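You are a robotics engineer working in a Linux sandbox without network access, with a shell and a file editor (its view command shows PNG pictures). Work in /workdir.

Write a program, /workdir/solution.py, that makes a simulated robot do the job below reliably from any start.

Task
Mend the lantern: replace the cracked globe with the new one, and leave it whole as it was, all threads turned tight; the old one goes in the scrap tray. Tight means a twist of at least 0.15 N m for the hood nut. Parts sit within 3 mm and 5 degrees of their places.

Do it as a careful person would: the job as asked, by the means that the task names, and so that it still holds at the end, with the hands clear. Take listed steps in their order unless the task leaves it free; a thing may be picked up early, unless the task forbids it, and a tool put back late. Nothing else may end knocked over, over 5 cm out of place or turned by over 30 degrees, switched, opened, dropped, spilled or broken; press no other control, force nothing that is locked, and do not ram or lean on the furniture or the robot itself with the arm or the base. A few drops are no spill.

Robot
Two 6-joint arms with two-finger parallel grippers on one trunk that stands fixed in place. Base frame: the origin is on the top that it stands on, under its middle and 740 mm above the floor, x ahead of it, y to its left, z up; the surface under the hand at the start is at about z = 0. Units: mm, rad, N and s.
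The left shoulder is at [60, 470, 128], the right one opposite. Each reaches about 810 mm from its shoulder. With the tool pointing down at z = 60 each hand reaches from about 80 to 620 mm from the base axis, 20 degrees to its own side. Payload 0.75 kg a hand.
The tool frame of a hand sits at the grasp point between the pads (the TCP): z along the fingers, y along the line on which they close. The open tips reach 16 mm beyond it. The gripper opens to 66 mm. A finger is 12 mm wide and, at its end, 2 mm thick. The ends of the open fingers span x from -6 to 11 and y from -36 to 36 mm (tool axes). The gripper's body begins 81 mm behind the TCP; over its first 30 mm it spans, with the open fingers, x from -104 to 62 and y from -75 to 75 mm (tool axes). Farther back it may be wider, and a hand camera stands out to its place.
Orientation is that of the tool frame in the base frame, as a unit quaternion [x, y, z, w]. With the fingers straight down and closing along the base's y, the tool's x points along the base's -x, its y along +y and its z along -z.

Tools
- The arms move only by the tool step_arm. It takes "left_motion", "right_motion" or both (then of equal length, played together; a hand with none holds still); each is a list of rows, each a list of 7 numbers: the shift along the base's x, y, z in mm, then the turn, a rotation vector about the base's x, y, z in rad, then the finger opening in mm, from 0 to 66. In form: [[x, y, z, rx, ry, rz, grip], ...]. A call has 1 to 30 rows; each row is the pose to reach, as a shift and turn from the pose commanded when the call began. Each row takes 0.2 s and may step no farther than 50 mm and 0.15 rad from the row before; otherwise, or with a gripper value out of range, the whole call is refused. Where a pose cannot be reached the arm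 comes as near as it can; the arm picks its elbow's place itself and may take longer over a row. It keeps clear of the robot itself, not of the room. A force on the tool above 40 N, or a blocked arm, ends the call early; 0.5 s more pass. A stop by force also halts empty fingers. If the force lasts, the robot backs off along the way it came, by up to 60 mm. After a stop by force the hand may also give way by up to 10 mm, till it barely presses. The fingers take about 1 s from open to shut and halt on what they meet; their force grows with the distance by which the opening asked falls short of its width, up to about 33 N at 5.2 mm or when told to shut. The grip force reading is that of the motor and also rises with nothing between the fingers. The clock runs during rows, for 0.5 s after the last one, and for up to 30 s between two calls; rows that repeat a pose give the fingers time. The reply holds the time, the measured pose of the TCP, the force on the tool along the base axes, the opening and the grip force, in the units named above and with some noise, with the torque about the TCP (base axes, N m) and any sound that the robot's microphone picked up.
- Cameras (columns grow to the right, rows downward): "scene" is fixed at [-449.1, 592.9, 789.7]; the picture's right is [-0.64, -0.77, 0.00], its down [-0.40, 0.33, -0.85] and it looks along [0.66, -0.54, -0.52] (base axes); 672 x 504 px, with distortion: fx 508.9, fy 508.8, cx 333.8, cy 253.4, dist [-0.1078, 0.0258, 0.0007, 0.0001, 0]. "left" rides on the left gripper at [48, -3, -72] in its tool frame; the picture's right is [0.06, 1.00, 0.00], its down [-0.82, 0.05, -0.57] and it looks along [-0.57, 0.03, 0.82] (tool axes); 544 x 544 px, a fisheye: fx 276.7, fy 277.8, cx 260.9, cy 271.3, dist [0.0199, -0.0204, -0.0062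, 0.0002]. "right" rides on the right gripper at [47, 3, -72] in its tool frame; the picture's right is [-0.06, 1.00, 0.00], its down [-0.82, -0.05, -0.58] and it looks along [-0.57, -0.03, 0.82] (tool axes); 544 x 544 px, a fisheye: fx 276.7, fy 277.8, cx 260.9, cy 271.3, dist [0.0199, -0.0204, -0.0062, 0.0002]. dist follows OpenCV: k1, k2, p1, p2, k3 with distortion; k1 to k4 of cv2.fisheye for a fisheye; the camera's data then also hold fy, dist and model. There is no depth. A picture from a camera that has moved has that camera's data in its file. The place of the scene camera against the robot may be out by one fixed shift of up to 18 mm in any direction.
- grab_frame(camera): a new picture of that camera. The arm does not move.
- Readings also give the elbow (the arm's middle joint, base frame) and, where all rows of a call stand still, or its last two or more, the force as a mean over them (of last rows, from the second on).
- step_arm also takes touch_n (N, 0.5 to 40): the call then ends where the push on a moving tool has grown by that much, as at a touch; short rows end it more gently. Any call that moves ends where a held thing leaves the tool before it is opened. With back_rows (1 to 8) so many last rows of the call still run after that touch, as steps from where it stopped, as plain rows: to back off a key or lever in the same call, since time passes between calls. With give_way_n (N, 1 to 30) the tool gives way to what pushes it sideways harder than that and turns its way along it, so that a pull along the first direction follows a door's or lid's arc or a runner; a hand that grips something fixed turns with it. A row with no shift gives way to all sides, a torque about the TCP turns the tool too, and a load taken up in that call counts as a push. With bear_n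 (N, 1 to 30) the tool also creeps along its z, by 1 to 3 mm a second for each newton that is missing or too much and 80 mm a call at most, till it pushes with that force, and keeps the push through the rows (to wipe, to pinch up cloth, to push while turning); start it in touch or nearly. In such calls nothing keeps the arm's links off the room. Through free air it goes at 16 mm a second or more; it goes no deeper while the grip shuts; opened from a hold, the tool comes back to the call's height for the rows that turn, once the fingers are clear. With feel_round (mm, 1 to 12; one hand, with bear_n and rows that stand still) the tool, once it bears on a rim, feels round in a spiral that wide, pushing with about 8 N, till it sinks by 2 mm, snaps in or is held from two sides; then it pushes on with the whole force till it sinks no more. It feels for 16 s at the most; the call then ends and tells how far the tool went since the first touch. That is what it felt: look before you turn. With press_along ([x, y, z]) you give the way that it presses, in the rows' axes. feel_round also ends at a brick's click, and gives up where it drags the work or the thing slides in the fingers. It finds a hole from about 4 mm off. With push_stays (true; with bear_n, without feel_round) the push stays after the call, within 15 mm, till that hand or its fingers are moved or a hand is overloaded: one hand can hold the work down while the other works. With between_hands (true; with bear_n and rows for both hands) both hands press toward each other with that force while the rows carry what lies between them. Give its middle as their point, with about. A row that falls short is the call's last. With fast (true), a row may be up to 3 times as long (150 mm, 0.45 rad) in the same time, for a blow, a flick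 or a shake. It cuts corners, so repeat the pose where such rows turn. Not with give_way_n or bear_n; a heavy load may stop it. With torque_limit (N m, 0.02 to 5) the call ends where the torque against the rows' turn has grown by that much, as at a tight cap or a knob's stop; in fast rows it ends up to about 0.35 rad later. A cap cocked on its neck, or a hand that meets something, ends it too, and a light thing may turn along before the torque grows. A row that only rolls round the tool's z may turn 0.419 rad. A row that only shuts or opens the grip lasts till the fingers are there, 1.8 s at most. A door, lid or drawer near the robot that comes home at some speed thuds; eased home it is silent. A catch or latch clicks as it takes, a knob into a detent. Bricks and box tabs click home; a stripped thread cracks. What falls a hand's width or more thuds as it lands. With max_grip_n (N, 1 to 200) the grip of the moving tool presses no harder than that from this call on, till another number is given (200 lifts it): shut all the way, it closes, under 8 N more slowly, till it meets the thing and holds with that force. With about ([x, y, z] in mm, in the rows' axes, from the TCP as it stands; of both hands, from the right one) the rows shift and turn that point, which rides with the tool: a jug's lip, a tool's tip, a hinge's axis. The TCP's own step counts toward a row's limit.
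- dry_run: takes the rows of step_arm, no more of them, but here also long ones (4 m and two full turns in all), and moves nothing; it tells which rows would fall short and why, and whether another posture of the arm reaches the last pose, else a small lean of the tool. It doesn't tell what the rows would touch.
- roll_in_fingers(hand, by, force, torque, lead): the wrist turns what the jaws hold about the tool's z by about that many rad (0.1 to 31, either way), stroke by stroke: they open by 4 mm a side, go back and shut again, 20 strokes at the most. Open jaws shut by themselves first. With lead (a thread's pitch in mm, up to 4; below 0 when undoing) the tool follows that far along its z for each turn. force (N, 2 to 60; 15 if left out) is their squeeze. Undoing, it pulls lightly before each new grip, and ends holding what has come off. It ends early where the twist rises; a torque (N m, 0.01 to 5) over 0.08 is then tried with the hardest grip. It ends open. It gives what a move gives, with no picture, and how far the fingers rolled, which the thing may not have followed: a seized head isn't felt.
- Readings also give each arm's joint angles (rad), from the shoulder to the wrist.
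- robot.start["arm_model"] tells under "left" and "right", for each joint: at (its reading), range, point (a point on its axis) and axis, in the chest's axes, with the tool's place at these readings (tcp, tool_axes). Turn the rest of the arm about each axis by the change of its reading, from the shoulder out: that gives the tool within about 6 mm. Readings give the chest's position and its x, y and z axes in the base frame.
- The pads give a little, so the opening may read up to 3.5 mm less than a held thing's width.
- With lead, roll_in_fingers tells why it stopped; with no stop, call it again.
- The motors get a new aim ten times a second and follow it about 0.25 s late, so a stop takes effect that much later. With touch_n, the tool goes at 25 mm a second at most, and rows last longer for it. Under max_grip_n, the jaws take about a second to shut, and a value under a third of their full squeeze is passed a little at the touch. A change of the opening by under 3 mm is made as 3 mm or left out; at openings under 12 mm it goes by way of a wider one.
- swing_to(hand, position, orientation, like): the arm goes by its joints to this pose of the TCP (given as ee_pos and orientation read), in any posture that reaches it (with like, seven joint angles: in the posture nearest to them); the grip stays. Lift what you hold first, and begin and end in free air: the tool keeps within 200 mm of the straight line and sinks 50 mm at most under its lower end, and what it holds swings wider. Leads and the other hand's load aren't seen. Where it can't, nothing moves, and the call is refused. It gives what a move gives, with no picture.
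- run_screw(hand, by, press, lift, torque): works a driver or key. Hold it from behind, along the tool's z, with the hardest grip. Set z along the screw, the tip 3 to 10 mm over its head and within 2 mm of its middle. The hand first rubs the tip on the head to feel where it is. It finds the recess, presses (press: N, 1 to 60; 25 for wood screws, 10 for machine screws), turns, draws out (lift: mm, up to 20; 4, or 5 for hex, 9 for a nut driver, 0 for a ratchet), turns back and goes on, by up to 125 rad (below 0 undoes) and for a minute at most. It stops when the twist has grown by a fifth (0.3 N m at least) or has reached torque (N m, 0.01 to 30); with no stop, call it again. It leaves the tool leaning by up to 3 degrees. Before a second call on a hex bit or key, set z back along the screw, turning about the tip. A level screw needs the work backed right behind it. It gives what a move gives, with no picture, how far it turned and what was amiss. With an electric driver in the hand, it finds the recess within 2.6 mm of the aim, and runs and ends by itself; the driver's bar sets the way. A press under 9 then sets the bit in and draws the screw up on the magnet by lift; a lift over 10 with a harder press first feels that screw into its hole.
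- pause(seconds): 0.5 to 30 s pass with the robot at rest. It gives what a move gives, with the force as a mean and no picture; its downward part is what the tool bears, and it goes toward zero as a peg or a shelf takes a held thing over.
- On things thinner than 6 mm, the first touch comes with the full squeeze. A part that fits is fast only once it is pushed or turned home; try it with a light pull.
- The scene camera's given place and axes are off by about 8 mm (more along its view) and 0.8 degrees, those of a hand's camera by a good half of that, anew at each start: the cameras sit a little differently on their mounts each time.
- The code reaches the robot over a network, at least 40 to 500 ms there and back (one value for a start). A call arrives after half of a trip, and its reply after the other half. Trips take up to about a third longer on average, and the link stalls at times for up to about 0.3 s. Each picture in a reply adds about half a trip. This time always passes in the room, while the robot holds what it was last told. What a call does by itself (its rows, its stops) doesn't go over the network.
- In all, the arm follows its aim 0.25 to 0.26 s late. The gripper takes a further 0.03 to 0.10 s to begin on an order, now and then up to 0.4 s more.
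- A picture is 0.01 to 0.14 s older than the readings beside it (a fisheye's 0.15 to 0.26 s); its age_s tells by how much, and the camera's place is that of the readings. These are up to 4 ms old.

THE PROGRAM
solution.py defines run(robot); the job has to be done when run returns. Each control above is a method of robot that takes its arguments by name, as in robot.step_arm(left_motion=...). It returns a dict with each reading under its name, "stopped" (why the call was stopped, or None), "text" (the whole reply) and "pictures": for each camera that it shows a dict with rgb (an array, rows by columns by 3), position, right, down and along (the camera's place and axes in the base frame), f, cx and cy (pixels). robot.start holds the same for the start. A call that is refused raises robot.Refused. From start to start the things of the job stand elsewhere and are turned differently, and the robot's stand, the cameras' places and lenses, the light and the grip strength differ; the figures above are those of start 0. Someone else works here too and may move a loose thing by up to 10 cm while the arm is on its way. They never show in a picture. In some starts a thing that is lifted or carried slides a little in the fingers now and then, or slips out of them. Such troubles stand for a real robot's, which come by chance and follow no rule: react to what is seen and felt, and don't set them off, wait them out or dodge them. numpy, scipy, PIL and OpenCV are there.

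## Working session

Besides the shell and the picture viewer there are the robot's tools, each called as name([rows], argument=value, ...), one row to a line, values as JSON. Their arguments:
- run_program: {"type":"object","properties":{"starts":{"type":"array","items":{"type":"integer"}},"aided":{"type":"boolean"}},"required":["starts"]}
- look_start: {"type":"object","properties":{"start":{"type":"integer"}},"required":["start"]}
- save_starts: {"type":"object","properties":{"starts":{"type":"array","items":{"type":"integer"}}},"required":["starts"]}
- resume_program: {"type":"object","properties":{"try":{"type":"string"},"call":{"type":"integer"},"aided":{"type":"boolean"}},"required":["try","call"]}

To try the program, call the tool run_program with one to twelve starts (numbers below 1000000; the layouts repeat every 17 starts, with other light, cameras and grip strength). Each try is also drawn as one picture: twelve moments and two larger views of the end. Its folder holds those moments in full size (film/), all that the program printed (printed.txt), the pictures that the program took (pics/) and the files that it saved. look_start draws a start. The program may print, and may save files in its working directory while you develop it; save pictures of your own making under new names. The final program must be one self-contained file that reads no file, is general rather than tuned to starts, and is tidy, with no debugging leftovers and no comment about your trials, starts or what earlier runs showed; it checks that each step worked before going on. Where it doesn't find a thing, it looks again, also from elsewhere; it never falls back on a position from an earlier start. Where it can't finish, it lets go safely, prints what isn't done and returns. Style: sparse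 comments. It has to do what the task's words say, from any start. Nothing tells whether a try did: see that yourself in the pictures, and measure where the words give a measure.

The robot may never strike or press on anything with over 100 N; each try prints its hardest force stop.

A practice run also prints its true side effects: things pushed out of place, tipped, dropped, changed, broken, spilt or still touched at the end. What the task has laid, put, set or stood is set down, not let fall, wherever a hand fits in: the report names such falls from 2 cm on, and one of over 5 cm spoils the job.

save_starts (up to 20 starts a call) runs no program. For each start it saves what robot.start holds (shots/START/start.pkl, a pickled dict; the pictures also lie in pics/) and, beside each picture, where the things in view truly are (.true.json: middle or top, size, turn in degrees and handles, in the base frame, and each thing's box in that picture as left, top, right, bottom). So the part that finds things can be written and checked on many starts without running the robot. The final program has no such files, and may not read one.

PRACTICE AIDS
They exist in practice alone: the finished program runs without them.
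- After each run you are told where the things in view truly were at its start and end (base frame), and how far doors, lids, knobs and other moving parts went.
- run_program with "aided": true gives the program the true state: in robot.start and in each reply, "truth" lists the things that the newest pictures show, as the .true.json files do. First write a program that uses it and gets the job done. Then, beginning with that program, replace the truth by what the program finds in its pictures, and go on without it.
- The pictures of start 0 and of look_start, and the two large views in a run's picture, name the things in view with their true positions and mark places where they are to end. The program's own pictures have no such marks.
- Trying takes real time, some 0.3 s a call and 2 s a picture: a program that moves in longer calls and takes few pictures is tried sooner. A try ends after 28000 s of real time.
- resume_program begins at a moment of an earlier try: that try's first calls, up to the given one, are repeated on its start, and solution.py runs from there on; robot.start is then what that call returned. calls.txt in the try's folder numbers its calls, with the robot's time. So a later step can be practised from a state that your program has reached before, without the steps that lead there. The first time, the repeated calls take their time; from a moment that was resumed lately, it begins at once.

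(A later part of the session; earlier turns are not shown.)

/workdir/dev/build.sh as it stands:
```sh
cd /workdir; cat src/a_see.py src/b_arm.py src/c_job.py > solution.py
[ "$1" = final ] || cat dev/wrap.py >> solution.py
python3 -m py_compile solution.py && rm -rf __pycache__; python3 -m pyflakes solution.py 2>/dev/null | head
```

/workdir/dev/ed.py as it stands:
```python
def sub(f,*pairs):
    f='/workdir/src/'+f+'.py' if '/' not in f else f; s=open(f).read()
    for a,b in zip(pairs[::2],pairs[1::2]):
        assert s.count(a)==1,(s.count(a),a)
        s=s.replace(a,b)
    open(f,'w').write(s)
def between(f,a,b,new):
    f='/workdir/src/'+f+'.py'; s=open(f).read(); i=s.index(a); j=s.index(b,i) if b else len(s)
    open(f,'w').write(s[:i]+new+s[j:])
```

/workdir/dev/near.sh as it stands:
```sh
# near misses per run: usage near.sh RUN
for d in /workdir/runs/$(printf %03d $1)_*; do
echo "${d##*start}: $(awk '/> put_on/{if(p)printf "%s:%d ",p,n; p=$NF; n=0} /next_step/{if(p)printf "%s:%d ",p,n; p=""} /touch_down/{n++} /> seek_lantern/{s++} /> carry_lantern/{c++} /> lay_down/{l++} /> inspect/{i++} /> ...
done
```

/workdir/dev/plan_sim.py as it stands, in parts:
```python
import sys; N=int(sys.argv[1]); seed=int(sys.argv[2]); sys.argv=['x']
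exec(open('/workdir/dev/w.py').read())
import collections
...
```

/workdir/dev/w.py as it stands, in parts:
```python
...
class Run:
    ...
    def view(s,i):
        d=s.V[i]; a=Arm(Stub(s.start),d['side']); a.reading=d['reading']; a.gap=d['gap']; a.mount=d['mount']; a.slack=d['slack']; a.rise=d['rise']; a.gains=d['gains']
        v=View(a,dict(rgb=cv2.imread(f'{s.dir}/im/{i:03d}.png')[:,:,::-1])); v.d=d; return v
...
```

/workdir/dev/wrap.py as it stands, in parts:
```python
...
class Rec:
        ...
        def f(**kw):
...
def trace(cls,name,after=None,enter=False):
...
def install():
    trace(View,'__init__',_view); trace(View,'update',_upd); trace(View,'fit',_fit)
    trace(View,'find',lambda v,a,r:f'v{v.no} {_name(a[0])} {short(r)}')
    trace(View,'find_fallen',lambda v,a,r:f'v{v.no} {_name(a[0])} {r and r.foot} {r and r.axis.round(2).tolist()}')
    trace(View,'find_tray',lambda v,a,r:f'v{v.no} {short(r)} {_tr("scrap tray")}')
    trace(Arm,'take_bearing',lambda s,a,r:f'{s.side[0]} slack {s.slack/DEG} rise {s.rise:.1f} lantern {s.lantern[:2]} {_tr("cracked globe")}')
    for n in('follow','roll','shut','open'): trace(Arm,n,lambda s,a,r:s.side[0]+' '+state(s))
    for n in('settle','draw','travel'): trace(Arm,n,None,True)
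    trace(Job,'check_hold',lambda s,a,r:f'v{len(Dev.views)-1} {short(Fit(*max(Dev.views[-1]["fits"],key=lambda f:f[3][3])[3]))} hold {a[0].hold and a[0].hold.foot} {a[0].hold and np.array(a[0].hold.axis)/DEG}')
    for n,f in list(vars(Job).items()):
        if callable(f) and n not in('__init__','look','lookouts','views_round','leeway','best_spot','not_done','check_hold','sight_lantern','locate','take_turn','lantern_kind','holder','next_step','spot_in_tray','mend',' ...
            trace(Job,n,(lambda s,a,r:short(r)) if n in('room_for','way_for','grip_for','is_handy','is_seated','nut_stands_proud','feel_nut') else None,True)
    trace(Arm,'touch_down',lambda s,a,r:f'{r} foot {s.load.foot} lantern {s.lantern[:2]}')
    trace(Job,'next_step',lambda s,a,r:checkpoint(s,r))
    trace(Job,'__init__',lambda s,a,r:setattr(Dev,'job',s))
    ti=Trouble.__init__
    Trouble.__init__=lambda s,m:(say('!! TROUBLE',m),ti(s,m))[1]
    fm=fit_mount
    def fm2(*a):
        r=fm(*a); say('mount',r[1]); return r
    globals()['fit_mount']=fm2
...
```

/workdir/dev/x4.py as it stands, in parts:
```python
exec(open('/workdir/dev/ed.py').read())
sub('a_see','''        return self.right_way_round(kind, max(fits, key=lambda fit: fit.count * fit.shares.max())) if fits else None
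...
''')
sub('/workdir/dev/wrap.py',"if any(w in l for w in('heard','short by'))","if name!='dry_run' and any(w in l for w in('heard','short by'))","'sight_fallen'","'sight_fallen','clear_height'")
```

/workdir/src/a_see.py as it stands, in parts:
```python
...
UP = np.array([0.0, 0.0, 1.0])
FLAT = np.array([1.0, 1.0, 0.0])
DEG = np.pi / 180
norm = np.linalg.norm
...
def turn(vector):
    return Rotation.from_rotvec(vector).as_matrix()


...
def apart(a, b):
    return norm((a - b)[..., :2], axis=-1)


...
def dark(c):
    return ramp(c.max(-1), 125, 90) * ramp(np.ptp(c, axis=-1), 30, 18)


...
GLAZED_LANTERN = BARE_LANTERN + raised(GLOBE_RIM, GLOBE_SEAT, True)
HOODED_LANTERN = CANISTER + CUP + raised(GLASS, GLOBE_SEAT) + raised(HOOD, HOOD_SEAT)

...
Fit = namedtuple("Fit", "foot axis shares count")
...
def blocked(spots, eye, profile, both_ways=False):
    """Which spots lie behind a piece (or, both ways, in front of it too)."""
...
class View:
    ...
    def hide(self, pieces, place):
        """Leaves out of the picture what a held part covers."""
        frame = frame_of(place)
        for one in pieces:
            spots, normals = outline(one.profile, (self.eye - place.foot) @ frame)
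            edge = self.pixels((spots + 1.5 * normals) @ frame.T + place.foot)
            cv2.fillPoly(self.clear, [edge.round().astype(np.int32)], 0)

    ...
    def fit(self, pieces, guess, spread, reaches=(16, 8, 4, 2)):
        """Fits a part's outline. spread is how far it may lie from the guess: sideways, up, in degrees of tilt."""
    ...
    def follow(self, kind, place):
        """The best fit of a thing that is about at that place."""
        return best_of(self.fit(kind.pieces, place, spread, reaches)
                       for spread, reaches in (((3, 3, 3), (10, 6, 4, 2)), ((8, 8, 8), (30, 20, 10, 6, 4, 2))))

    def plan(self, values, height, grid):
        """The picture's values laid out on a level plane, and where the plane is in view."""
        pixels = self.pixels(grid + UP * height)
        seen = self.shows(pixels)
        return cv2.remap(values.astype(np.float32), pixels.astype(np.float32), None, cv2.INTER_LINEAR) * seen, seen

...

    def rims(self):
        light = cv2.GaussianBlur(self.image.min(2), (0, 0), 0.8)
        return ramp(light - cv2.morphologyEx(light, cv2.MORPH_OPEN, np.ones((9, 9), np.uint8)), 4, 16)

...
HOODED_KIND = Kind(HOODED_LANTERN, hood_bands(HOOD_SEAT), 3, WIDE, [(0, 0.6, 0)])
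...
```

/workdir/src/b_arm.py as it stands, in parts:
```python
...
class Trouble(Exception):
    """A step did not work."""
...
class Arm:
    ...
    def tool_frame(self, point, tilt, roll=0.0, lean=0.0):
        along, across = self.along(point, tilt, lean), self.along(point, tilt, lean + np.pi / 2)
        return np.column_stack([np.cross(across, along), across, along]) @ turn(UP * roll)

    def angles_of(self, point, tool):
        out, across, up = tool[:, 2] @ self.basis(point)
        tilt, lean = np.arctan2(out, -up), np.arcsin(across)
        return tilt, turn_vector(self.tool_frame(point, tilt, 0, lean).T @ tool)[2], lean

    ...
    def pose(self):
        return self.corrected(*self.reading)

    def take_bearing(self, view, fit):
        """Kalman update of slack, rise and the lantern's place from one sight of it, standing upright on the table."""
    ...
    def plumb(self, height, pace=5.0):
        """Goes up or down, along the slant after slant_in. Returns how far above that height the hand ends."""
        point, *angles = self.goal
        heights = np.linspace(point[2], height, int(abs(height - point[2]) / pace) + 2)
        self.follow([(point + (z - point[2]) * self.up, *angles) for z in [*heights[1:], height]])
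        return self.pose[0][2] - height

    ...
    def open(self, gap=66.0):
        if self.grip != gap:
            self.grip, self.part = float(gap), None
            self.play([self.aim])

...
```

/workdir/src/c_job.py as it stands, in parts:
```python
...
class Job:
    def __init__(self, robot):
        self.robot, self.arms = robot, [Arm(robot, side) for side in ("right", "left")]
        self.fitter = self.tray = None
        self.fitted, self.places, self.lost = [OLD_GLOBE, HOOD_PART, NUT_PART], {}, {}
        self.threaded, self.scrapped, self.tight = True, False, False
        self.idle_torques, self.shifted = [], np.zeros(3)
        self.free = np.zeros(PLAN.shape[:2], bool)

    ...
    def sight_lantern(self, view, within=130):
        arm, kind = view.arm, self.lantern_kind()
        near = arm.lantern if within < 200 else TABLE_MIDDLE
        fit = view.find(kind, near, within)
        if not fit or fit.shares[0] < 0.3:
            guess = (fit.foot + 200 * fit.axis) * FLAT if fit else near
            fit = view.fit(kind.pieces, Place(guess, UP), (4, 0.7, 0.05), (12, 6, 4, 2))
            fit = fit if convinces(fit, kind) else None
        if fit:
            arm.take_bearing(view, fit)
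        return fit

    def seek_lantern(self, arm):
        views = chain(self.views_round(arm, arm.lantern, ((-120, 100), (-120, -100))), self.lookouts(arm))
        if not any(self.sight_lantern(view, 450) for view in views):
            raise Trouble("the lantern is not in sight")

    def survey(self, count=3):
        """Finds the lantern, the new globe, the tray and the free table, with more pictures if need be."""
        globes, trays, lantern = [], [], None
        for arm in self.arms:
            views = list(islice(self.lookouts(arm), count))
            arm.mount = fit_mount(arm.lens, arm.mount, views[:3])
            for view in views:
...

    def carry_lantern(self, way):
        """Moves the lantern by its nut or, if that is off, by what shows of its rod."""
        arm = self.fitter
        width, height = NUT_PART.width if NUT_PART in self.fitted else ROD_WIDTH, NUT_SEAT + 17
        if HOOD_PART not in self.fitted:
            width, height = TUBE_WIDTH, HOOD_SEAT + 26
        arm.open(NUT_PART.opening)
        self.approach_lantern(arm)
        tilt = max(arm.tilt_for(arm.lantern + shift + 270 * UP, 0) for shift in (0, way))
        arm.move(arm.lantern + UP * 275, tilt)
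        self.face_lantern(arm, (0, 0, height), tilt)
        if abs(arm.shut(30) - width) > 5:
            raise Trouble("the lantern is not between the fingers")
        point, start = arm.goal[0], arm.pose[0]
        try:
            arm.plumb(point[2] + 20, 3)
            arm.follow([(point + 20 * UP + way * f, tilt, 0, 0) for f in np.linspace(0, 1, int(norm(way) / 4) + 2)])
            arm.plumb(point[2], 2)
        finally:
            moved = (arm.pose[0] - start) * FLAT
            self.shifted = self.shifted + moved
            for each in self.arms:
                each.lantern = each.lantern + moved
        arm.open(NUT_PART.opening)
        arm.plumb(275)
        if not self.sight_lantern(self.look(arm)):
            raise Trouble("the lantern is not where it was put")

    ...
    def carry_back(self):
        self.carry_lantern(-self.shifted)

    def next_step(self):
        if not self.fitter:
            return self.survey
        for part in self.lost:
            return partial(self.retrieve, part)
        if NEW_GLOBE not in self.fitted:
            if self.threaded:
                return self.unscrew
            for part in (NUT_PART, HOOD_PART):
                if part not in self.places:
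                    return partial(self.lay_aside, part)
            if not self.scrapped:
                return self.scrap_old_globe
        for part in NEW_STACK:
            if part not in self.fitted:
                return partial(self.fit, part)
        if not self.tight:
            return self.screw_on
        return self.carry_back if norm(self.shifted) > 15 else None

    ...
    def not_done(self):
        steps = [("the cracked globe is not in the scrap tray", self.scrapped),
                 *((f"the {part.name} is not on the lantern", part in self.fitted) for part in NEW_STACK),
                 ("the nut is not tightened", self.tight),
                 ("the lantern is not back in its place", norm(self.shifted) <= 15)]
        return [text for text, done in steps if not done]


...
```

run_program(starts=[148,149,150,151,152,153,154,155,156,157,158,159])

```text
start 148: the program ran to its end; ended at 955 s after 585 calls; force stops 0; side effects: none; picture: runs/080_start148/film.png
truly, at the start (base frame, mm): canister lantern middle [260.0, -66.0, 118.0], turned -137.0 degrees; new globe middle [308.0, -259.0, 35.0], turned -139.0 degrees; lantern hood middle [251.0, -55.0, 206.0], turned -137.0 degrees; hood nut middle [251.0, -55.0, 232.0], turned -137.0 degrees; cracked globe middle [251.0, -55.0, 159.0], turned -137.0 degrees; scrap tray top [255.0, 149.0, 4.0], turned -95.0 degrees; leaflet middle [498.0, -394.0, 133.0], turned -89.0 degrees
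truly, at the end (base frame, mm): canister lantern middle [266.0, -66.0, 118.0], turned -144.0 degrees; new globe middle [258.0, -55.0, 159.0], turned -120.0 degrees; lantern hood middle [258.0, -55.0, 206.0], turned -140.0 degrees; hood nut middle [258.0, -54.0, 232.0], turned -127.0 degrees; cracked globe middle [249.0, 147.0, 39.0], turned -120.0 degrees; scrap tray top [255.0, 149.0, 4.0], turned -95.0 degrees; leaflet middle [498.0, -394.0, 133.0], turned -89.0 degrees
Setback: the hood is no longer where it was.
Setback: the nut slipped out of the right hand.
The lantern is mended.
sim 955 real 1338 calls 585 views 85

start 149: the program ran to its end; ended at 813 s after 501 calls; force stops 0; side effects: none; picture: runs/080_start149/film.png
truly, at the start (base frame, mm): canister lantern middle [185.0, -61.0, 118.0], turned -134.0 degrees; new globe middle [146.0, -309.0, 35.0], turned -135.0 degrees; lantern hood middle [174.0, -51.0, 206.0], turned -134.0 degrees; hood nut middle [174.0, -51.0, 232.0], turned -134.0 degrees; cracked globe middle [174.0, -51.0, 159.0], turned -134.0 degrees; scrap tray top [184.0, 169.0, 4.0], turned -124.0 degrees; leaflet middle [431.0, -435.0, 133.0], turned -101.0 degrees
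truly, at the end (base frame, mm): canister lantern middle [187.0, -59.0, 118.0], turned -144.0 degrees; new globe middle [178.0, -48.0, 159.0], turned -134.0 degrees; lantern hood middle [179.0, -48.0, 206.0], turned -140.0 degrees; hood nut middle [178.0, -47.0, 232.0], turned -119.0 degrees; cracked globe middle [189.0, 181.0, 39.0], turned -122.0 degrees; scrap tray top [184.0, 169.0, 4.0], turned -124.0 degrees; leaflet middle [431.0, -435.0, 133.0], turned -101.0 degrees
The lantern is mended.
sim 813 real 1180 calls 501 views 72

start 150: the program ran to its end; ended at 1047 s after 524 calls; force stops 0; side effects: none; picture: runs/080_start150/film.png
truly, at the start (base frame, mm): canister lantern middle [229.0, -32.0, 118.0], turned -163.0 degrees; new globe middle [35.0, -173.0, 35.0], turned -24.0 degrees; lantern hood middle [225.0, -18.0, 206.0], turned -163.0 degrees; hood nut middle [225.0, -18.0, 232.0], turned -163.0 degrees; cracked globe middle [225.0, -18.0, 159.0], turned -163.0 degrees; scrap tray top [263.0, 187.0, 4.0], turned -53.0 degrees; leaflet middle [410.0, -389.0, 133.0], turned -91.0 degrees; scrap tray middle [263.0, 187.0, 14.0], turned -53.0 degrees
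truly, at the end (base frame, mm): canister lantern middle [232.0, -35.0, 118.0], turned -159.0 degrees; new globe middle [227.0, -22.0, 159.0], turned -51.0 degrees; lantern hood middle [226.0, -23.0, 206.0], turned -160.0 degrees; hood nut middle [227.0, -22.0, 232.0], turned -124.0 degrees; cracked globe middle [264.0, 186.0, 39.0], turned -137.0 degrees; scrap tray top [263.0, 187.0, 4.0], turned -53.0 degrees; leaflet middle [410.0, -389.0, 133.0], turned -91.0 degrees; scrap tray middle [263.0, 187.0, 14.0], turned -53.0 degrees
The lantern is mended.
sim 1047 real 1396 calls 524 views 77

start 151: the program ran to its end; ended at 854 s after 485 calls; force stops 0; side effects: none; picture: runs/080_start151/film.png
truly, at the start (base frame, mm): canister lantern middle [281.0, -140.0, 118.0], turned -87.0 degrees; new globe middle [203.0, -285.0, 35.0], turned -75.0 degrees; lantern hood middle [267.0, -140.0, 206.0], turned -87.0 degrees; hood nut middle [267.0, -140.0, 232.0], turned -87.0 degrees; cracked globe middle [267.0, -140.0, 159.0], turned -87.0 degrees; scrap tray top [277.0, 100.0, 4.0], turned -69.0 degrees; leaflet middle [451.0, -486.0, 133.0], turned -85.0 degrees
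truly, at the end (base frame, mm): canister lantern middle [278.0, -149.0, 118.0], turned -90.0 degrees; new globe middle [264.0, -151.0, 159.0], turned -74.0 degrees; lantern hood middle [264.0, -150.0, 206.0], turned -90.0 degrees; hood nut middle [264.0, -149.0, 232.0], turned -61.0 degrees; cracked globe middle [276.0, 97.0, 39.0], turned -75.0 degrees; scrap tray top [277.0, 100.0, 4.0], turned -69.0 degrees; leaflet middle [451.0, -486.0, 133.0], turned -85.0 degrees
The lantern is mended.
sim 854 real 1249 calls 485 views 73

start 152: the program ran to its end; ended at 1027 s after 605 calls; force stops 0; side effects: none; picture: runs/080_start152/film.png
truly, at the start (base frame, mm): canister lantern middle [242.0, -62.0, 118.0], turned -80.0 degrees; new globe middle [100.0, -285.0, 35.0], turned 8.0 degrees; lantern hood middle [228.0, -64.0, 206.0], turned -80.0 degrees; hood nut middle [228.0, -64.0, 232.0], turned -80.0 degrees; cracked globe middle [228.0, -64.0, 159.0], turned -80.0 degrees; scrap tray top [115.0, 148.0, 4.0], turned -50.0 degrees; leaflet middle [592.0, -211.0, 133.0], turned -32.0 degrees
truly, at the end (base frame, mm): canister lantern middle [249.0, -87.0, 118.0], turned -114.0 degrees; new globe middle [236.0, -80.0, 159.0], turned -51.0 degrees; lantern hood middle [236.0, -80.0, 206.0], turned -114.0 degrees; hood nut middle [236.0, -81.0, 232.0], turned -76.0 degrees; cracked globe middle [111.0, 149.0, 39.0], turned -59.0 degrees; scrap tray top [115.0, 148.0, 4.0], turned -50.0 degrees
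Setback: the new globe is no longer where it was.
The lantern is mended.
sim 1027 real 1447 calls 605 views 98

start 153: the program ran to its end; ended at 809 s after 491 calls; force stops 0; side effects: none; picture: runs/080_start153/film.png
truly, at the start (base frame, mm): canister lantern middle [178.0, -130.0, 118.0], turned -40.0 degrees; new globe middle [166.0, -319.0, 35.0], turned 104.0 degrees; lantern hood middle [169.0, -141.0, 206.0], turned -40.0 degrees; hood nut middle [169.0, -141.0, 232.0], turned -40.0 degrees; cracked globe middle [169.0, -141.0, 159.0], turned -40.0 degrees; scrap tray top [235.0, 155.0, 4.0], turned -110.0 degrees; leaflet middle [445.0, -377.0, 133.0], turned -79.0 degrees
truly, at the end (base frame, mm): canister lantern middle [177.0, -130.0, 118.0], turned -48.0 degrees; new globe middle [166.0, -140.0, 159.0], turned 111.0 degrees; lantern hood middle [167.0, -140.0, 206.0], turned -45.0 degrees; hood nut middle [166.0, -139.0, 232.0], turned -18.0 degrees; cracked globe middle [230.0, 147.0, 39.0], turned -34.0 degrees; scrap tray top [235.0, 155.0, 4.0], turned -110.0 degrees; leaflet middle [445.0, -377.0, 133.0], turned -79.0 degrees
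The lantern is mended.
sim 809 real 1218 calls 491 views 71

start 154: the program ran to its end; ended at 862 s after 492 calls; force stops 0; side effects: none; picture: runs/080_start154/film.png
truly, at the start (base frame, mm): canister lantern middle [266.0, -38.0, 118.0], turned -66.0 degrees; new globe middle [60.0, -262.0, 35.0], turned -72.0 degrees; lantern hood middle [253.0, -44.0, 206.0], turned -66.0 degrees; hood nut middle [253.0, -44.0, 232.0], turned -66.0 degrees; cracked globe middle [253.0, -44.0, 159.0], turned -66.0 degrees; scrap tray top [206.0, 161.0, 4.0], turned -93.0 degrees; leaflet middle [419.0, -385.0, 133.0], turned -82.0 degrees
truly, at the end (base frame, mm): canister lantern middle [273.0, -60.0, 118.0], turned -97.0 degrees; new globe middle [259.0, -59.0, 159.0], turned -130.0 degrees; lantern hood middle [260.0, -58.0, 206.0], turned -111.0 degrees; hood nut middle [259.0, -58.0, 232.0], turned -84.0 degrees; cracked globe middle [203.0, 156.0, 39.0], turned -48.0 degrees; scrap tray top [206.0, 161.0, 4.0], turned -93.0 degrees; leaflet middle [419.0, -385.0, 133.0], turned -82.0 degrees
The lantern is mended.
sim 862 real 1221 calls 492 views 70

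start 155: the program ran to its end; ended at 852 s after 496 calls; force stops 0; side effects: none; picture: runs/080_start155/film.png
truly, at the start (base frame, mm): canister lantern middle [280.0, -172.0, 118.0], turned -122.0 degrees; new globe middle [351.0, -337.0, 35.0], turned -78.0 degrees; lantern hood middle [268.0, -164.0, 206.0], turned -122.0 degrees; hood nut middle [268.0, -164.0, 232.0], turned -122.0 degrees; cracked globe middle [268.0, -164.0, 159.0], turned -122.0 degrees; scrap tray top [279.0, 31.0, 4.0], turned -112.0 degrees; leaflet middle [539.0, -449.0, 133.0], turned -83.0 degrees
truly, at the end (base frame, mm): canister lantern middle [281.0, -177.0, 118.0], turned -131.0 degrees; new globe middle [272.0, -168.0, 159.0], turned -58.0 degrees; lantern hood middle [271.0, -167.0, 206.0], turned -124.0 degrees; hood nut middle [271.0, -168.0, 232.0], turned -102.0 degrees; cracked globe middle [276.0, 20.0, 39.0], turned -108.0 degrees; scrap tray top [279.0, 31.0, 4.0], turned -112.0 degrees; leaflet middle [539.0, -449.0, 133.0], turned -83.0 degrees
The lantern is mended.
sim 852 real 1225 calls 496 views 72

start 156: the program ran to its end; ended at 899 s after 540 calls; force stops 0; side effects: none; picture: runs/080_start156/film.png
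truly, at the start (base frame, mm): canister lantern middle [298.0, -46.0, 118.0], turned -130.0 degrees; new globe middle [354.0, -288.0, 35.0], turned -108.0 degrees; lantern hood middle [288.0, -37.0, 206.0], turned -130.0 degrees; hood nut middle [288.0, -37.0, 232.0], turned -130.0 degrees; cracked globe middle [288.0, -37.0, 159.0], turned -130.0 degrees; scrap tray top [229.0, 198.0, 4.0], turned -95.0 degrees
truly, at the end (base frame, mm): canister lantern middle [302.0, -50.0, 118.0], turned -127.0 degrees; new globe middle [291.0, -42.0, 159.0], turned -82.0 degrees; lantern hood middle [291.0, -40.0, 206.0], turned -133.0 degrees; hood nut middle [291.0, -41.0, 232.0], turned -118.0 degrees; cracked globe middle [221.0, 195.0, 39.0], turned -112.0 degrees; scrap tray top [229.0, 198.0, 4.0], turned -95.0 degrees; leaflet middle [579.0, -417.0, 133.0], turned -74.0 degrees; scrap tray middle [229.0, 198.0, 14.0], turned -95.0 degrees
The lantern is mended.
sim 899 real 1289 calls 540 views 80

start 157: the program ran to its end; ended at 1075 s after 578 calls; force stops 0; side effects: none; picture: runs/080_start157/film.png
truly, at the start (base frame, mm): canister lantern middle [315.0, 18.0, 118.0], turned -177.0 degrees; new globe middle [328.0, -231.0, 35.0], turned -55.0 degrees; lantern hood middle [314.0, 32.0, 206.0], turned -177.0 degrees; hood nut middle [314.0, 32.0, 232.0], turned -177.0 degrees; cracked globe middle [314.0, 32.0, 159.0], turned -177.0 degrees; scrap tray top [466.0, 257.0, 4.0], turned -77.0 degrees; scrap tray middle [466.0, 257.0, 14.0], turned -77.0 degrees
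truly, at the end (base frame, mm): canister lantern middle [313.0, 23.0, 118.0], turned -179.0 degrees; new globe middle [312.0, 37.0, 159.0], turned -20.0 degrees; lantern hood middle [312.0, 38.0, 206.0], turned -172.0 degrees; hood nut middle [313.0, 37.0, 232.0], turned -165.0 degrees; cracked globe middle [461.0, 255.0, 39.0], turned -142.0 degrees; scrap tray top [466.0, 257.0, 4.0], turned -77.0 degrees; scrap tray middle [466.0, 257.0, 14.0], turned -77.0 degrees
Setback: the new globe is no longer where it was.
The lantern is mended.
sim 1075 real 1453 calls 578 views 84

start 158: the program ran to its end; ended at 828 s after 467 calls; force stops 0; side effects: none; picture: runs/080_start158/film.png
truly, at the start (base frame, mm): canister lantern middle [256.0, -134.0, 118.0], turned -68.0 degrees; new globe middle [82.0, -221.0, 35.0], turned -15.0 degrees; lantern hood middle [243.0, -139.0, 206.0], turned -68.0 degrees; hood nut middle [243.0, -139.0, 232.0], turned -68.0 degrees; cracked globe middle [243.0, -139.0, 159.0], turned -68.0 degrees; scrap tray top [287.0, 79.0, 4.0], turned -122.0 degrees; leaflet middle [463.0, -509.0, 133.0], turned -93.0 degrees
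truly, at the end (base frame, mm): canister lantern middle [257.0, -138.0, 118.0], turned -72.0 degrees; new globe middle [245.0, -142.0, 159.0], turned -46.0 degrees; lantern hood middle [244.0, -143.0, 206.0], turned -72.0 degrees; hood nut middle [243.0, -142.0, 232.0], turned -29.0 degrees; cracked globe middle [288.0, 77.0, 39.0], turned -58.0 degrees; scrap tray top [287.0, 79.0, 4.0], turned -122.0 degrees; leaflet middle [463.0, -509.0, 133.0], turned -93.0 degrees
The lantern is mended.
sim 828 real 1197 calls 467 views 70

start 159: the program ran to its end; ended at 806 s after 483 calls; force stops 0; side effects: none; picture: runs/080_start159/film.png
truly, at the start (base frame, mm): canister lantern middle [252.0, -222.0, 118.0], turned -108.0 degrees; new globe middle [469.0, -336.0, 35.0], turned 136.0 degrees; lantern hood middle [238.0, -218.0, 206.0], turned -108.0 degrees; hood nut middle [238.0, -218.0, 232.0], turned -108.0 degrees; cracked globe middle [238.0, -218.0, 159.0], turned -108.0 degrees; scrap tray top [216.0, 54.0, 4.0], turned -13.0 degrees
truly, at the end (base frame, mm): canister lantern middle [259.0, -222.0, 118.0], turned -108.0 degrees; new globe middle [246.0, -218.0, 159.0], turned 170.0 degrees; lantern hood middle [246.0, -218.0, 206.0], turned -113.0 degrees; hood nut middle [246.0, -217.0, 232.0], turned -80.0 degrees; cracked globe middle [212.0, 52.0, 39.0], turned -77.0 degrees; scrap tray top [216.0, 54.0, 4.0], turned -13.0 degrees
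The lantern is mended.
sim 806 real 1192 calls 483 views 69
```

```bash
cd /workdir; cat > dev/tight.py <<'E'
import re,glob,sys,numpy as np
for a in sys.argv[1:]:
    n,s=a.split('.'); L=open(f'/workdir/runs/{int(n):03d}_start{s}/trace.txt').read().split('\n'); on=False; T=[]
    def flush():
        k=next((i for i,t in enumerate(T) if t[0]=='f'),len(T)); print(a,'idle',idle,' '.join((f'[{t[2]:.2f} z{t[3]:.0f}]' if t[0]=='f' else f'{t[1]:.2f}:{t[2]:.2f}'+('*' if t[4]!=T[0][4] else '')) for t in T[max(0,k-2):]),'z',T[-1][3])
    for l in L:
        if '> tighten' in l: on=True; idle=l.split()[-1]; T=[]
        if on and '> free_nut' in l: flush(); on=False
        m=re.search(r'(roll|follow) \w goal .* r(-?[\d.]+) off \[(.*?)\].*gap (\S+) F \[(.*?)\] Tz (\S+)',l)
        if on and m: T.append((m.group(1)[0],float(m.group(2)),float(m.group(6)),float(m.group(3).split()[2]),m.group(4)))
E
python3 dev/tight.py 80.152 80.154 80.149 80.155 72.113 72.115 74.125 74.126 79.139
```

```text
80.152 idle 0.08 0.90:0.15 1.10:0.28 [0.16 z10] 1.16:0.30 1.22:0.36 1.28:0.48 z 9.4
80.154 idle 0.11 1.30:0.15 1.50:0.29 [0.26 z10] 1.56:0.37 1.62:0.35* 1.68:0.28* 1.74:0.24 1.80:0.17* 1.86:0.13* 1.92:0.29* 1.98:0.44* z 7.8
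80.149 idle 0.13 0.70:0.16 0.90:0.31 [0.22 z10] 0.96:0.30 1.02:0.21 1.08:0.17 1.14:0.10* 1.20:0.11* 1.26:0.24* 1.32:0.34* 1.38:0.39* z 7.2
80.149 idle 0.13 -1.30:0.16 -1.10:0.23* [0.16 z10] -1.04:0.34 -0.98:0.35 -0.92:0.44 -0.86:0.44 z 8.9
80.155 idle 0.11 0.70:0.17 0.90:0.31 [0.13 z10] 0.96:0.21 1.02:0.17* 1.08:0.06* 1.14:0.20* 1.20:0.30* 1.26:0.21* 1.32:0.36* 1.38:0.42* z 7.6
80.155 idle 0.11 -1.30:0.13 -1.10:0.41* [0.24 z10] -1.04:0.46* -0.98:0.49* z 9.2
72.113 idle 0.15 0.90:0.16 1.10:0.31 [0.29 z10] 1.16:0.29* 1.22:0.24 1.28:0.17 1.34:0.13* 1.40:0.13* 1.46:0.28* 1.52:0.38* 1.58:0.39* z 7.4
72.113 idle 0.15 -1.30:0.49 [0.24 z11] -1.24:0.46* -1.18:0.51* z 10.2
72.115 idle 0.13 0.90:0.14 1.10:0.36 [0.20 z10] 1.16:0.31 1.22:0.29 1.28:0.26 1.34:0.13* 1.40:0.20* 1.46:0.27* 1.52:0.35* 1.58:0.41* z 8.2
72.115 idle 0.13 -1.30:0.47 [0.33 z11] -1.24:0.41 -1.18:0.47* z 10.7
74.125 idle 0.11 0.90:0.14 1.10:0.32 [0.18 z10] 1.16:0.30 1.22:0.24 1.28:0.20 1.34:0.18* 1.40:0.10* 1.46:0.23* 1.52:0.34* 1.58:0.35* z 7.4
74.125 idle 0.11 -1.30:0.40 [0.29 z11] -1.24:0.47 -1.18:0.49* z 10.7
74.126 idle 0.10 0.90:0.09* 1.10:0.28* [0.24 z10] 1.16:0.25* 1.22:0.23* 1.28:0.18 1.34:0.14 1.40:0.08* 1.46:0.18* 1.52:0.34* 1.58:0.35* z 8.6
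74.126 idle 0.10 -1.30:0.47 [0.35 z11] -1.24:0.41* -1.18:0.38* z 10.1
79.139 idle 0.11 0.90:0.16 1.10:0.26 [0.19 z10] 1.16:0.27 1.22:0.24 1.28:0.15 1.34:0.06* 1.40:0.24* 1.46:0.35* 1.52:0.39* 1.58:0.41* z 8.5
```

```bash
cd /workdir; for s in 152 154; do awk '/> screw_on/{on=1} on' runs/080_start$s/trace.txt | grep -E "find v|roll . goal" | sed -E 's/.*find (v[0-9]+).*/\1/; s/.*roll . goal .* r(\S+) off.*Tz (\S+).*/\1:\2/' | tr '\n' ' ' | cut -c1-520; echo; done; bash dev/near.sh 80 | grep -E "^15[24]"
```

```text
v88 -2.60:-0.09 v89 2.60:0.08 -2.60:-0.02 v90 2.60:0.1 -2.60:-0.07 v91 2.60:0.1 -2.60:-0.08 v92 2.60:0.0 -2.60:-0.11 v93 2.60:0.12 -2.60:-0.09 v94 2.60:0.07 -2.60:-0.08 v95 2.60:0.05 -1.50:-0.07 v96 -1.30:0.11 -1.10:0.11 -0.90:0.12 -0.70:0.13 -0.50:0.11 -0.30:0.09 -0.10:0.1 0.10:0.11 0.30:0.1 0.50:0.07 0.70:0.08 0.90:0.15 1.10:0.28 1.16:0.3 1.22:0.36 1.28:0.48 0.00:-0.06 v97 

v60 -2.60:-0.08 v61 2.60:0.1 -2.60:-0.12 v62 2.60:0.11 -2.60:-0.09 v63 2.60:0.14 -2.60:-0.07 v64 2.60:0.1 -2.60:-0.08 v65 2.60:0.09 -2.60:-0.12 v66 2.60:0.11 -2.60:-0.1 v67 2.60:0.13 -1.50:-0.13 v68 -1.30:0.11 -1.10:0.14 -0.90:0.11 -0.70:0.12 -0.50:0.13 -0.30:0.12 -0.10:0.15 0.10:0.12 0.30:0.16 0.50:0.11 0.70:0.14 0.90:0.11 1.10:0.12 1.30:0.15 1.50:0.29 1.56:0.37 1.62:0.35 1.68:0.28 1.74:0.24 1.80:0.17 1.86:0.13 1.92:0.29 1.98:0.44 0.00:-0.08 v69 

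152: globe:1 hood:1 nut:5 seek 0 carry 0 laydown 0 inspect 1 grips 17 survey 1 stops 0
154: globe:1 hood:1 nut:1 seek 0 carry 0 laydown 0 inspect 0 grips 17 survey 1 stops 0
```

```bash
cd /workdir; python3 dev/w.py 6,210,120,0,300 80.152:8,9,20,60,88,89,91,93,96,97 80.154:8,9,17,50,60,61,63,68,69 2>&1 | tail -1; grep -E "CK|find v" runs/080_start152/trace.txt | awk '/CK/{printf "%s(%s) ",$5,v} /find v/{v=$3}'; echo;  grep -E "CK|find v" runs/080_start154/trace.txt | awk '/CK/{printf "%s(%s) ",$5,v} /find v/{v=$3}'
```

```text
survey() unscrew(v5) lay_aside(v18) lay_aside(v20) scrap_old_globe(v25) fit(v29) retrieve(v35) fit(v35) fit(v45) fit(v54) screw_on(v86) None(v97) 
survey() unscrew(v5) lay_aside(v17) lay_aside(v19) scrap_old_globe(v24) fit(v28) fit(v39) fit(v47) screw_on(v58) None(v69) 
```

View /workdir/view/a.png

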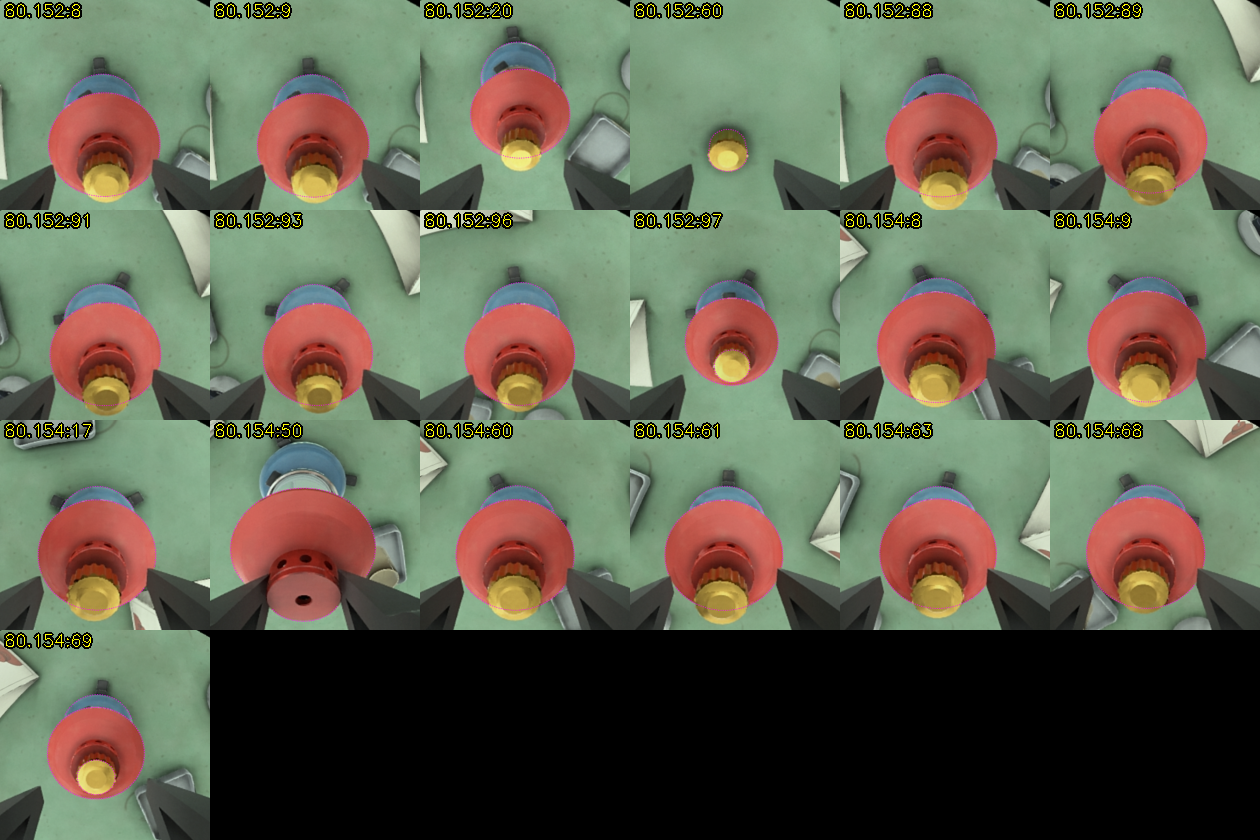

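```bash
cd /workdir; ls runs/080_start152 | tr '\n' ' '; cat > /tmp/q5.py <<'E'
import sys,re,glob; sys.argv=['x']
exec(open('/workdir/dev/w.py').read())
START=dict(zip(range(148,165),[-137,-134,-163,-87,-80,-40,-66,-122,-130,-177,-68,-108,-119,-142,-115,-40,-13])); START={k%17:v for k,v in START.items()}
END=dict(zip(range(124,160),[-81,-123,-134,-152,-114,-47,-24,-137,-138,-170,-90,-86, -46,-76,-120,-143,159,-75,-114,-123,-144,-116,-45,-14, -144,-144,-159,-90,-114,-48,-97,-131,-127,-179,-72,-108]))
def feet(v,fit):
    angle=np.arange(0,360,2)*DEG
    ring=fit.foot*FLAT+np.arange(58,68,2)[:,None,None]*np.column_stack([np.cos(angle),np.sin(angle),0*angle])
    v.hide(HOODED_LANTERN,fit)
    return (v.plan(dark(v.image),6,ring)[0]*np.exp(3j*angle)).sum()
w=lambda a:(a+60)%120-60
for s in range(124,160):
    r=74 if s<136 else 79 if s<148 else 80; R=Run(f'{r}.{s}'); T=open(R.dir+'/trace.txt').read()
    a=[int(x) for x in re.findall(r'find v(\d+) HOODED_KIND Fit',T[T.index('> unscrew'):])]; o=[]
    for i,true in [(a[0],START[s%17]),(a[1],START[s%17]),(a[-1],END[s])]:
        v=R.view(i); f=max((Fit(*x[3]) for x in v.d['fits'] if x[0]=='HOODED_LANTERN'),key=lambda f:f.count); z=feet(v,f)
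        o.append(f'{w(np.angle(z)/3/DEG-true):5.0f}({abs(z):3.0f})')
    print(s,*o,end=' | ' if s%3 else '\n')
E
python3 /tmp/q5.py
```

```text
calls.txt ck_122.pkl ck_14.pkl ck_151.pkl ck_183.pkl ck_229.pkl ck_239.pkl ck_245.pkl ck_296.pkl ck_345.pkl ck_482.pkl ck_600.pkl film film.png im log.pkl pics printed.txt solution.py trace.txt 124   -30( 76)   -31( 81)   -32( 65) | 125   -31( 58)   -31( 48)   -34( 74) | 126   -34(118)   -34(122)   -32( 98)
127   -31(137)   -31(134)   -29( 82) | 128   -32(122)   -33(127)   -29( 67) | 129   -30(128)   -29(123)   -32( 63)
130   -35(122)   -35(119)   -32(100) | 131   -32(135)   -32(132)   -30( 85) | 132   -31(129)   -30(128)   -30(104)
133   -27(122)   -28(117)   -32( 61) | 134   -32( 67)   -34( 63)   -32( 69) | 135   -39( 59)   -36( 60)   -37( 78)
136   -30(112)   -29(113)   -30( 72) | 137   -28( 80)   -30( 81)   -33( 68) | 138   -35( 89)   -31( 81)   -31( 73)
139   -34(121)   -35(125)   -32(110) | 140   -28( 92)   -28( 99)   -31( 61) | 141   -29( 79)   -29( 75)   -33( 64)
142   -30( 56)   -31( 56)   -30( 68) | 143   -33(111)   -32(108)   -27( 57) | 144   -32(133)   -30(131)   -28(108)
145   -32(113)   -32(115)   -29( 64) | 146   -29(130)   -29(129)   -29( 84) | 147   -35(119)   -35(125)   -33( 61)
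148   -30(130)   -30(133)   -29( 78) | 149   -32(130)   -31(129)   -30( 94) | 150   -27(125)   -29(115)   -30( 80)
151   -31( 63)   -31( 60)   -32( 65) | 152   -36( 53)   -42( 58)   -34( 84) | 153   -28(114)   -28(113)   -30( 64)
154   -30( 84)   -30( 85)   -30( 68) | 155   -35( 87)   -35( 85)   -30( 74) | 156   -34(125)   -33(121)   -33( 99)
157   -27(100)   -27( 99)   -28( 70) | 158   -32( 74)   -33( 76)   -33( 61) | 159   -33( 66)   -32( 67)   -31( 75)
```

```bash
cd /workdir; cp -r src dev/src_080; cat > /tmp/e.py <<'E'
exec(open('/workdir/dev/ed.py').read())
sub('a_see','''    def rims(self):''','''    def feet(self, lantern):
        """Where the hooded lantern's three feet point, as a complex number with three times that angle."""
        angle = np.arange(0, 360, 2) * DEG
        ring = 62 * np.column_stack([np.cos(angle), np.sin(angle), 0 * angle]) + 6 * UP
        hidden = np.any([blocked(ring, self.eye - lantern.foot, one.profile) for one in HOODED_LANTERN], 0)
        return (self.plan(dark(self.image), 0, lantern.foot + ring[None])[0] * ~hidden * np.exp(3j * angle)).sum()

    def rims(self):''')
sub('c_job','''        self.idle_torques, self.shifted = [], np.zeros(3)
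''','''        self.idle_torques, self.home, self.turned = [], None, 0.0
''','''            arm.take_bearing(view, fit)
        return fit
''','''            arm.take_bearing(view, fit)
            if arm is self.fitter and kind is HOODED_KIND and view.tcp[2] > 260 and apart(view.tcp, fit.foot) < 100:
                self.note_stance(view.feet(fit))
        return fit

    def note_stance(self, feet):
        """Keeps how the lantern stood when it was first seen from near, and how far it has turned since."""
        if abs(feet) > 5:
            self.home = self.home or (self.fitter.lantern, feet)
            self.turned = np.angle(feet / self.home[1]) / 3

    def has_strayed(self):
        return self.home and (apart(self.fitter.lantern, self.home[0]) > 25 or abs(self.turned) > 18 * DEG)
''','''    def carry_lantern(self, way):
        """Moves the lantern by its nut or, if that is off, by what shows of its rod."""''','''    def carry_lantern(self, way, yaw=0.0):
        """Moves and turns the lantern by its nut or, if that is off, by what shows of its rod."""''',
'''        point, start = arm.goal[0], arm.pose[0]
        try:
            arm.plumb(point[2] + 20, 3)
            arm.follow([(point + 20 * UP + way * f, tilt, 0, 0) for f in np.linspace(0, 1, int(norm(way) / 4) + 2)])
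            arm.plumb(point[2], 2)
        finally:
            moved = (arm.pose[0] - start) * FLAT
            self.shifted = self.shifted + moved
            for each in self.arms:
                each.lantern = each.lantern + moved
''','''        point, start, tool = arm.goal[0], arm.pose[0], arm.tool_frame(*arm.goal)
        poses = [(point + 20 * UP + way * f, turn(UP * yaw * f) @ tool)
                 for f in np.linspace(0, 1, int(max(norm(way) / 4, abs(yaw) / 0.05)) + 2)]
        try:
            arm.plumb(point[2] + 20, 3)
            arm.follow([(pose[0], *arm.angles_of(*pose)) for pose in poses])
            arm.plumb(point[2], 2)
        finally:
            for each in self.arms:
                each.lantern = each.lantern + (arm.pose[0] - start) * FLAT
''','''        self.carry_lantern(-self.shifted)
''','''        self.carry_lantern(self.home[0] - self.fitter.lantern, -self.turned)
        if self.has_strayed():
            raise Trouble("the lantern does not stand as it stood")
''','self.carry_back if norm(self.shifted) > 15 else None','self.carry_back if self.has_strayed() else None',
'norm(self.shifted) <= 15)]','not self.has_strayed())]')
sub('/workdir/dev/wrap.py',"'clear_height','approach_lantern')","'clear_height','approach_lantern','note_stance','has_strayed')",
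"    trace(Arm,'touch_down'","    trace(Job,'note_stance',lambda s,a,r:f'{abs(a[0]):.0f} turned {s.turned/DEG:.0f} shift {s.home and s.fitter.lantern-s.home[0]}')\n    trace(Arm,'touch_down'")
E
python3 /tmp/e.py; grep -n shifted src/*.py; bash dev/build.sh; python3 - <<'E'
s=open('/tmp/q5.py').read(); s=s[:s.index('def feet')]+'''
w=lambda a:(a+60)%120-60
for s in range(124,160):
    r=74 if s<136 else 79 if s<148 else 80; R=Run(f'{r}.{s}'); T=open(R.dir+'/trace.txt').read()
    a=[int(x) for x in re.findall(r'find v(\\d+) HOODED_KIND Fit',T[T.index('> unscrew'):])]; Z=[]
    for i in a:
        v=R.view(i); f=max((Fit(*x[3]) for x in v.d['fits'] if x[0]=='HOODED_LANTERN'),key=lambda f:f.count)
        if v.tcp[2]>260 and apart(v.tcp,f.foot)<100: Z.append(v.feet(f))
    Z=np.array(Z); t=np.angle(Z/Z[0])/3/DEG
    print(s,f'min|z| {abs(Z).min():.0f} first {abs(Z[0]):.0f} turned {t[-1]:.0f} true {w(END[s]-START[s%17])}',end=' | ' if s%3 else '\\n')
'''
open('/tmp/q6.py','w').write(s)
E
python3 /tmp/q6.py
```

```text
124 min|z| 12 first 18 turned -16 true -13 | 125 min|z| 9 first 12 turned -21 true -15 | 126 min|z| 14 first 28 turned -15 true -15
127 min|z| 22 first 29 turned -4 true -10 | 128 min|z| 15 first 28 turned 2 true 1 | 129 min|z| 14 first 28 turned -6 true -7
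130 min|z| 16 first 28 turned -10 true -11 | 131 min|z| 20 first 29 turned -2 true 0 | 132 min|z| 26 first 28 turned -3 true -4
133 min|z| 12 first 27 turned -8 true -7 | 134 min|z| 12 first 14 turned -3 true -3 | 135 min|z| 11 first 13 turned -7 true -6
136 min|z| 16 first 25 turned -4 true -6 | 137 min|z| 14 first 17 turned -14 true -10 | 138 min|z| 12 first 19 turned 6 true 2
139 min|z| 17 first 27 turned -12 true -13 | 140 min|z| 12 first 22 turned -27 true -24 | 141 min|z| 11 first 18 turned -12 true -7
142 min|z| 12 first 12 turned -8 true -6 | 143 min|z| 13 first 24 turned -0 true -4 | 144 min|z| 24 first 29 turned 1 true -2
145 min|z| 14 first 26 turned 0 true -1 | 146 min|z| 20 first 29 turned -2 true -5 | 147 min|z| 13 first 28 turned -0 true -1
148 min|z| 15 first 27 turned -5 true -7 | 149 min|z| 24 first 28 turned -7 true -10 | 150 min|z| 16 first 27 turned 4 true 4
151 min|z| 12 first 13 turned -4 true -3 | 152 min|z| 8 first 12 turned -35 true -34 | 153 min|z| 13 first 26 turned -7 true -8
154 min|z| 13 first 18 turned -33 true -31 | 155 min|z| 15 first 19 turned -4 true -9 | 156 min|z| 18 first 27 turned 1 true 3
157 min|z| 14 first 23 turned -2 true -2 | 158 min|z| 12 first 15 turned -6 true -4 | 159 min|z| 14 first 14 turned 2 true 0
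```

```bash
cd /workdir && ls && wc -l src/*.py solution.py && cat dev/build.sh && ls runs | tail -5
```

```text
dev
pics
runs
shots
solution.py
src
start0
view
   587 src/a_see.py
   366 src/b_arm.py
   770 src/c_job.py
  1841 solution.py
  3564 total
cd /workdir; cat src/a_see.py src/b_arm.py src/c_job.py > solution.py
[ "$1" = final ] || cat dev/wrap.py >> solution.py
python3 -m py_compile solution.py && rm -rf __pycache__; python3 -m pyflakes solution.py 2>/dev/null | head
080_start155
080_start156
080_start157
080_start158
080_start159
```

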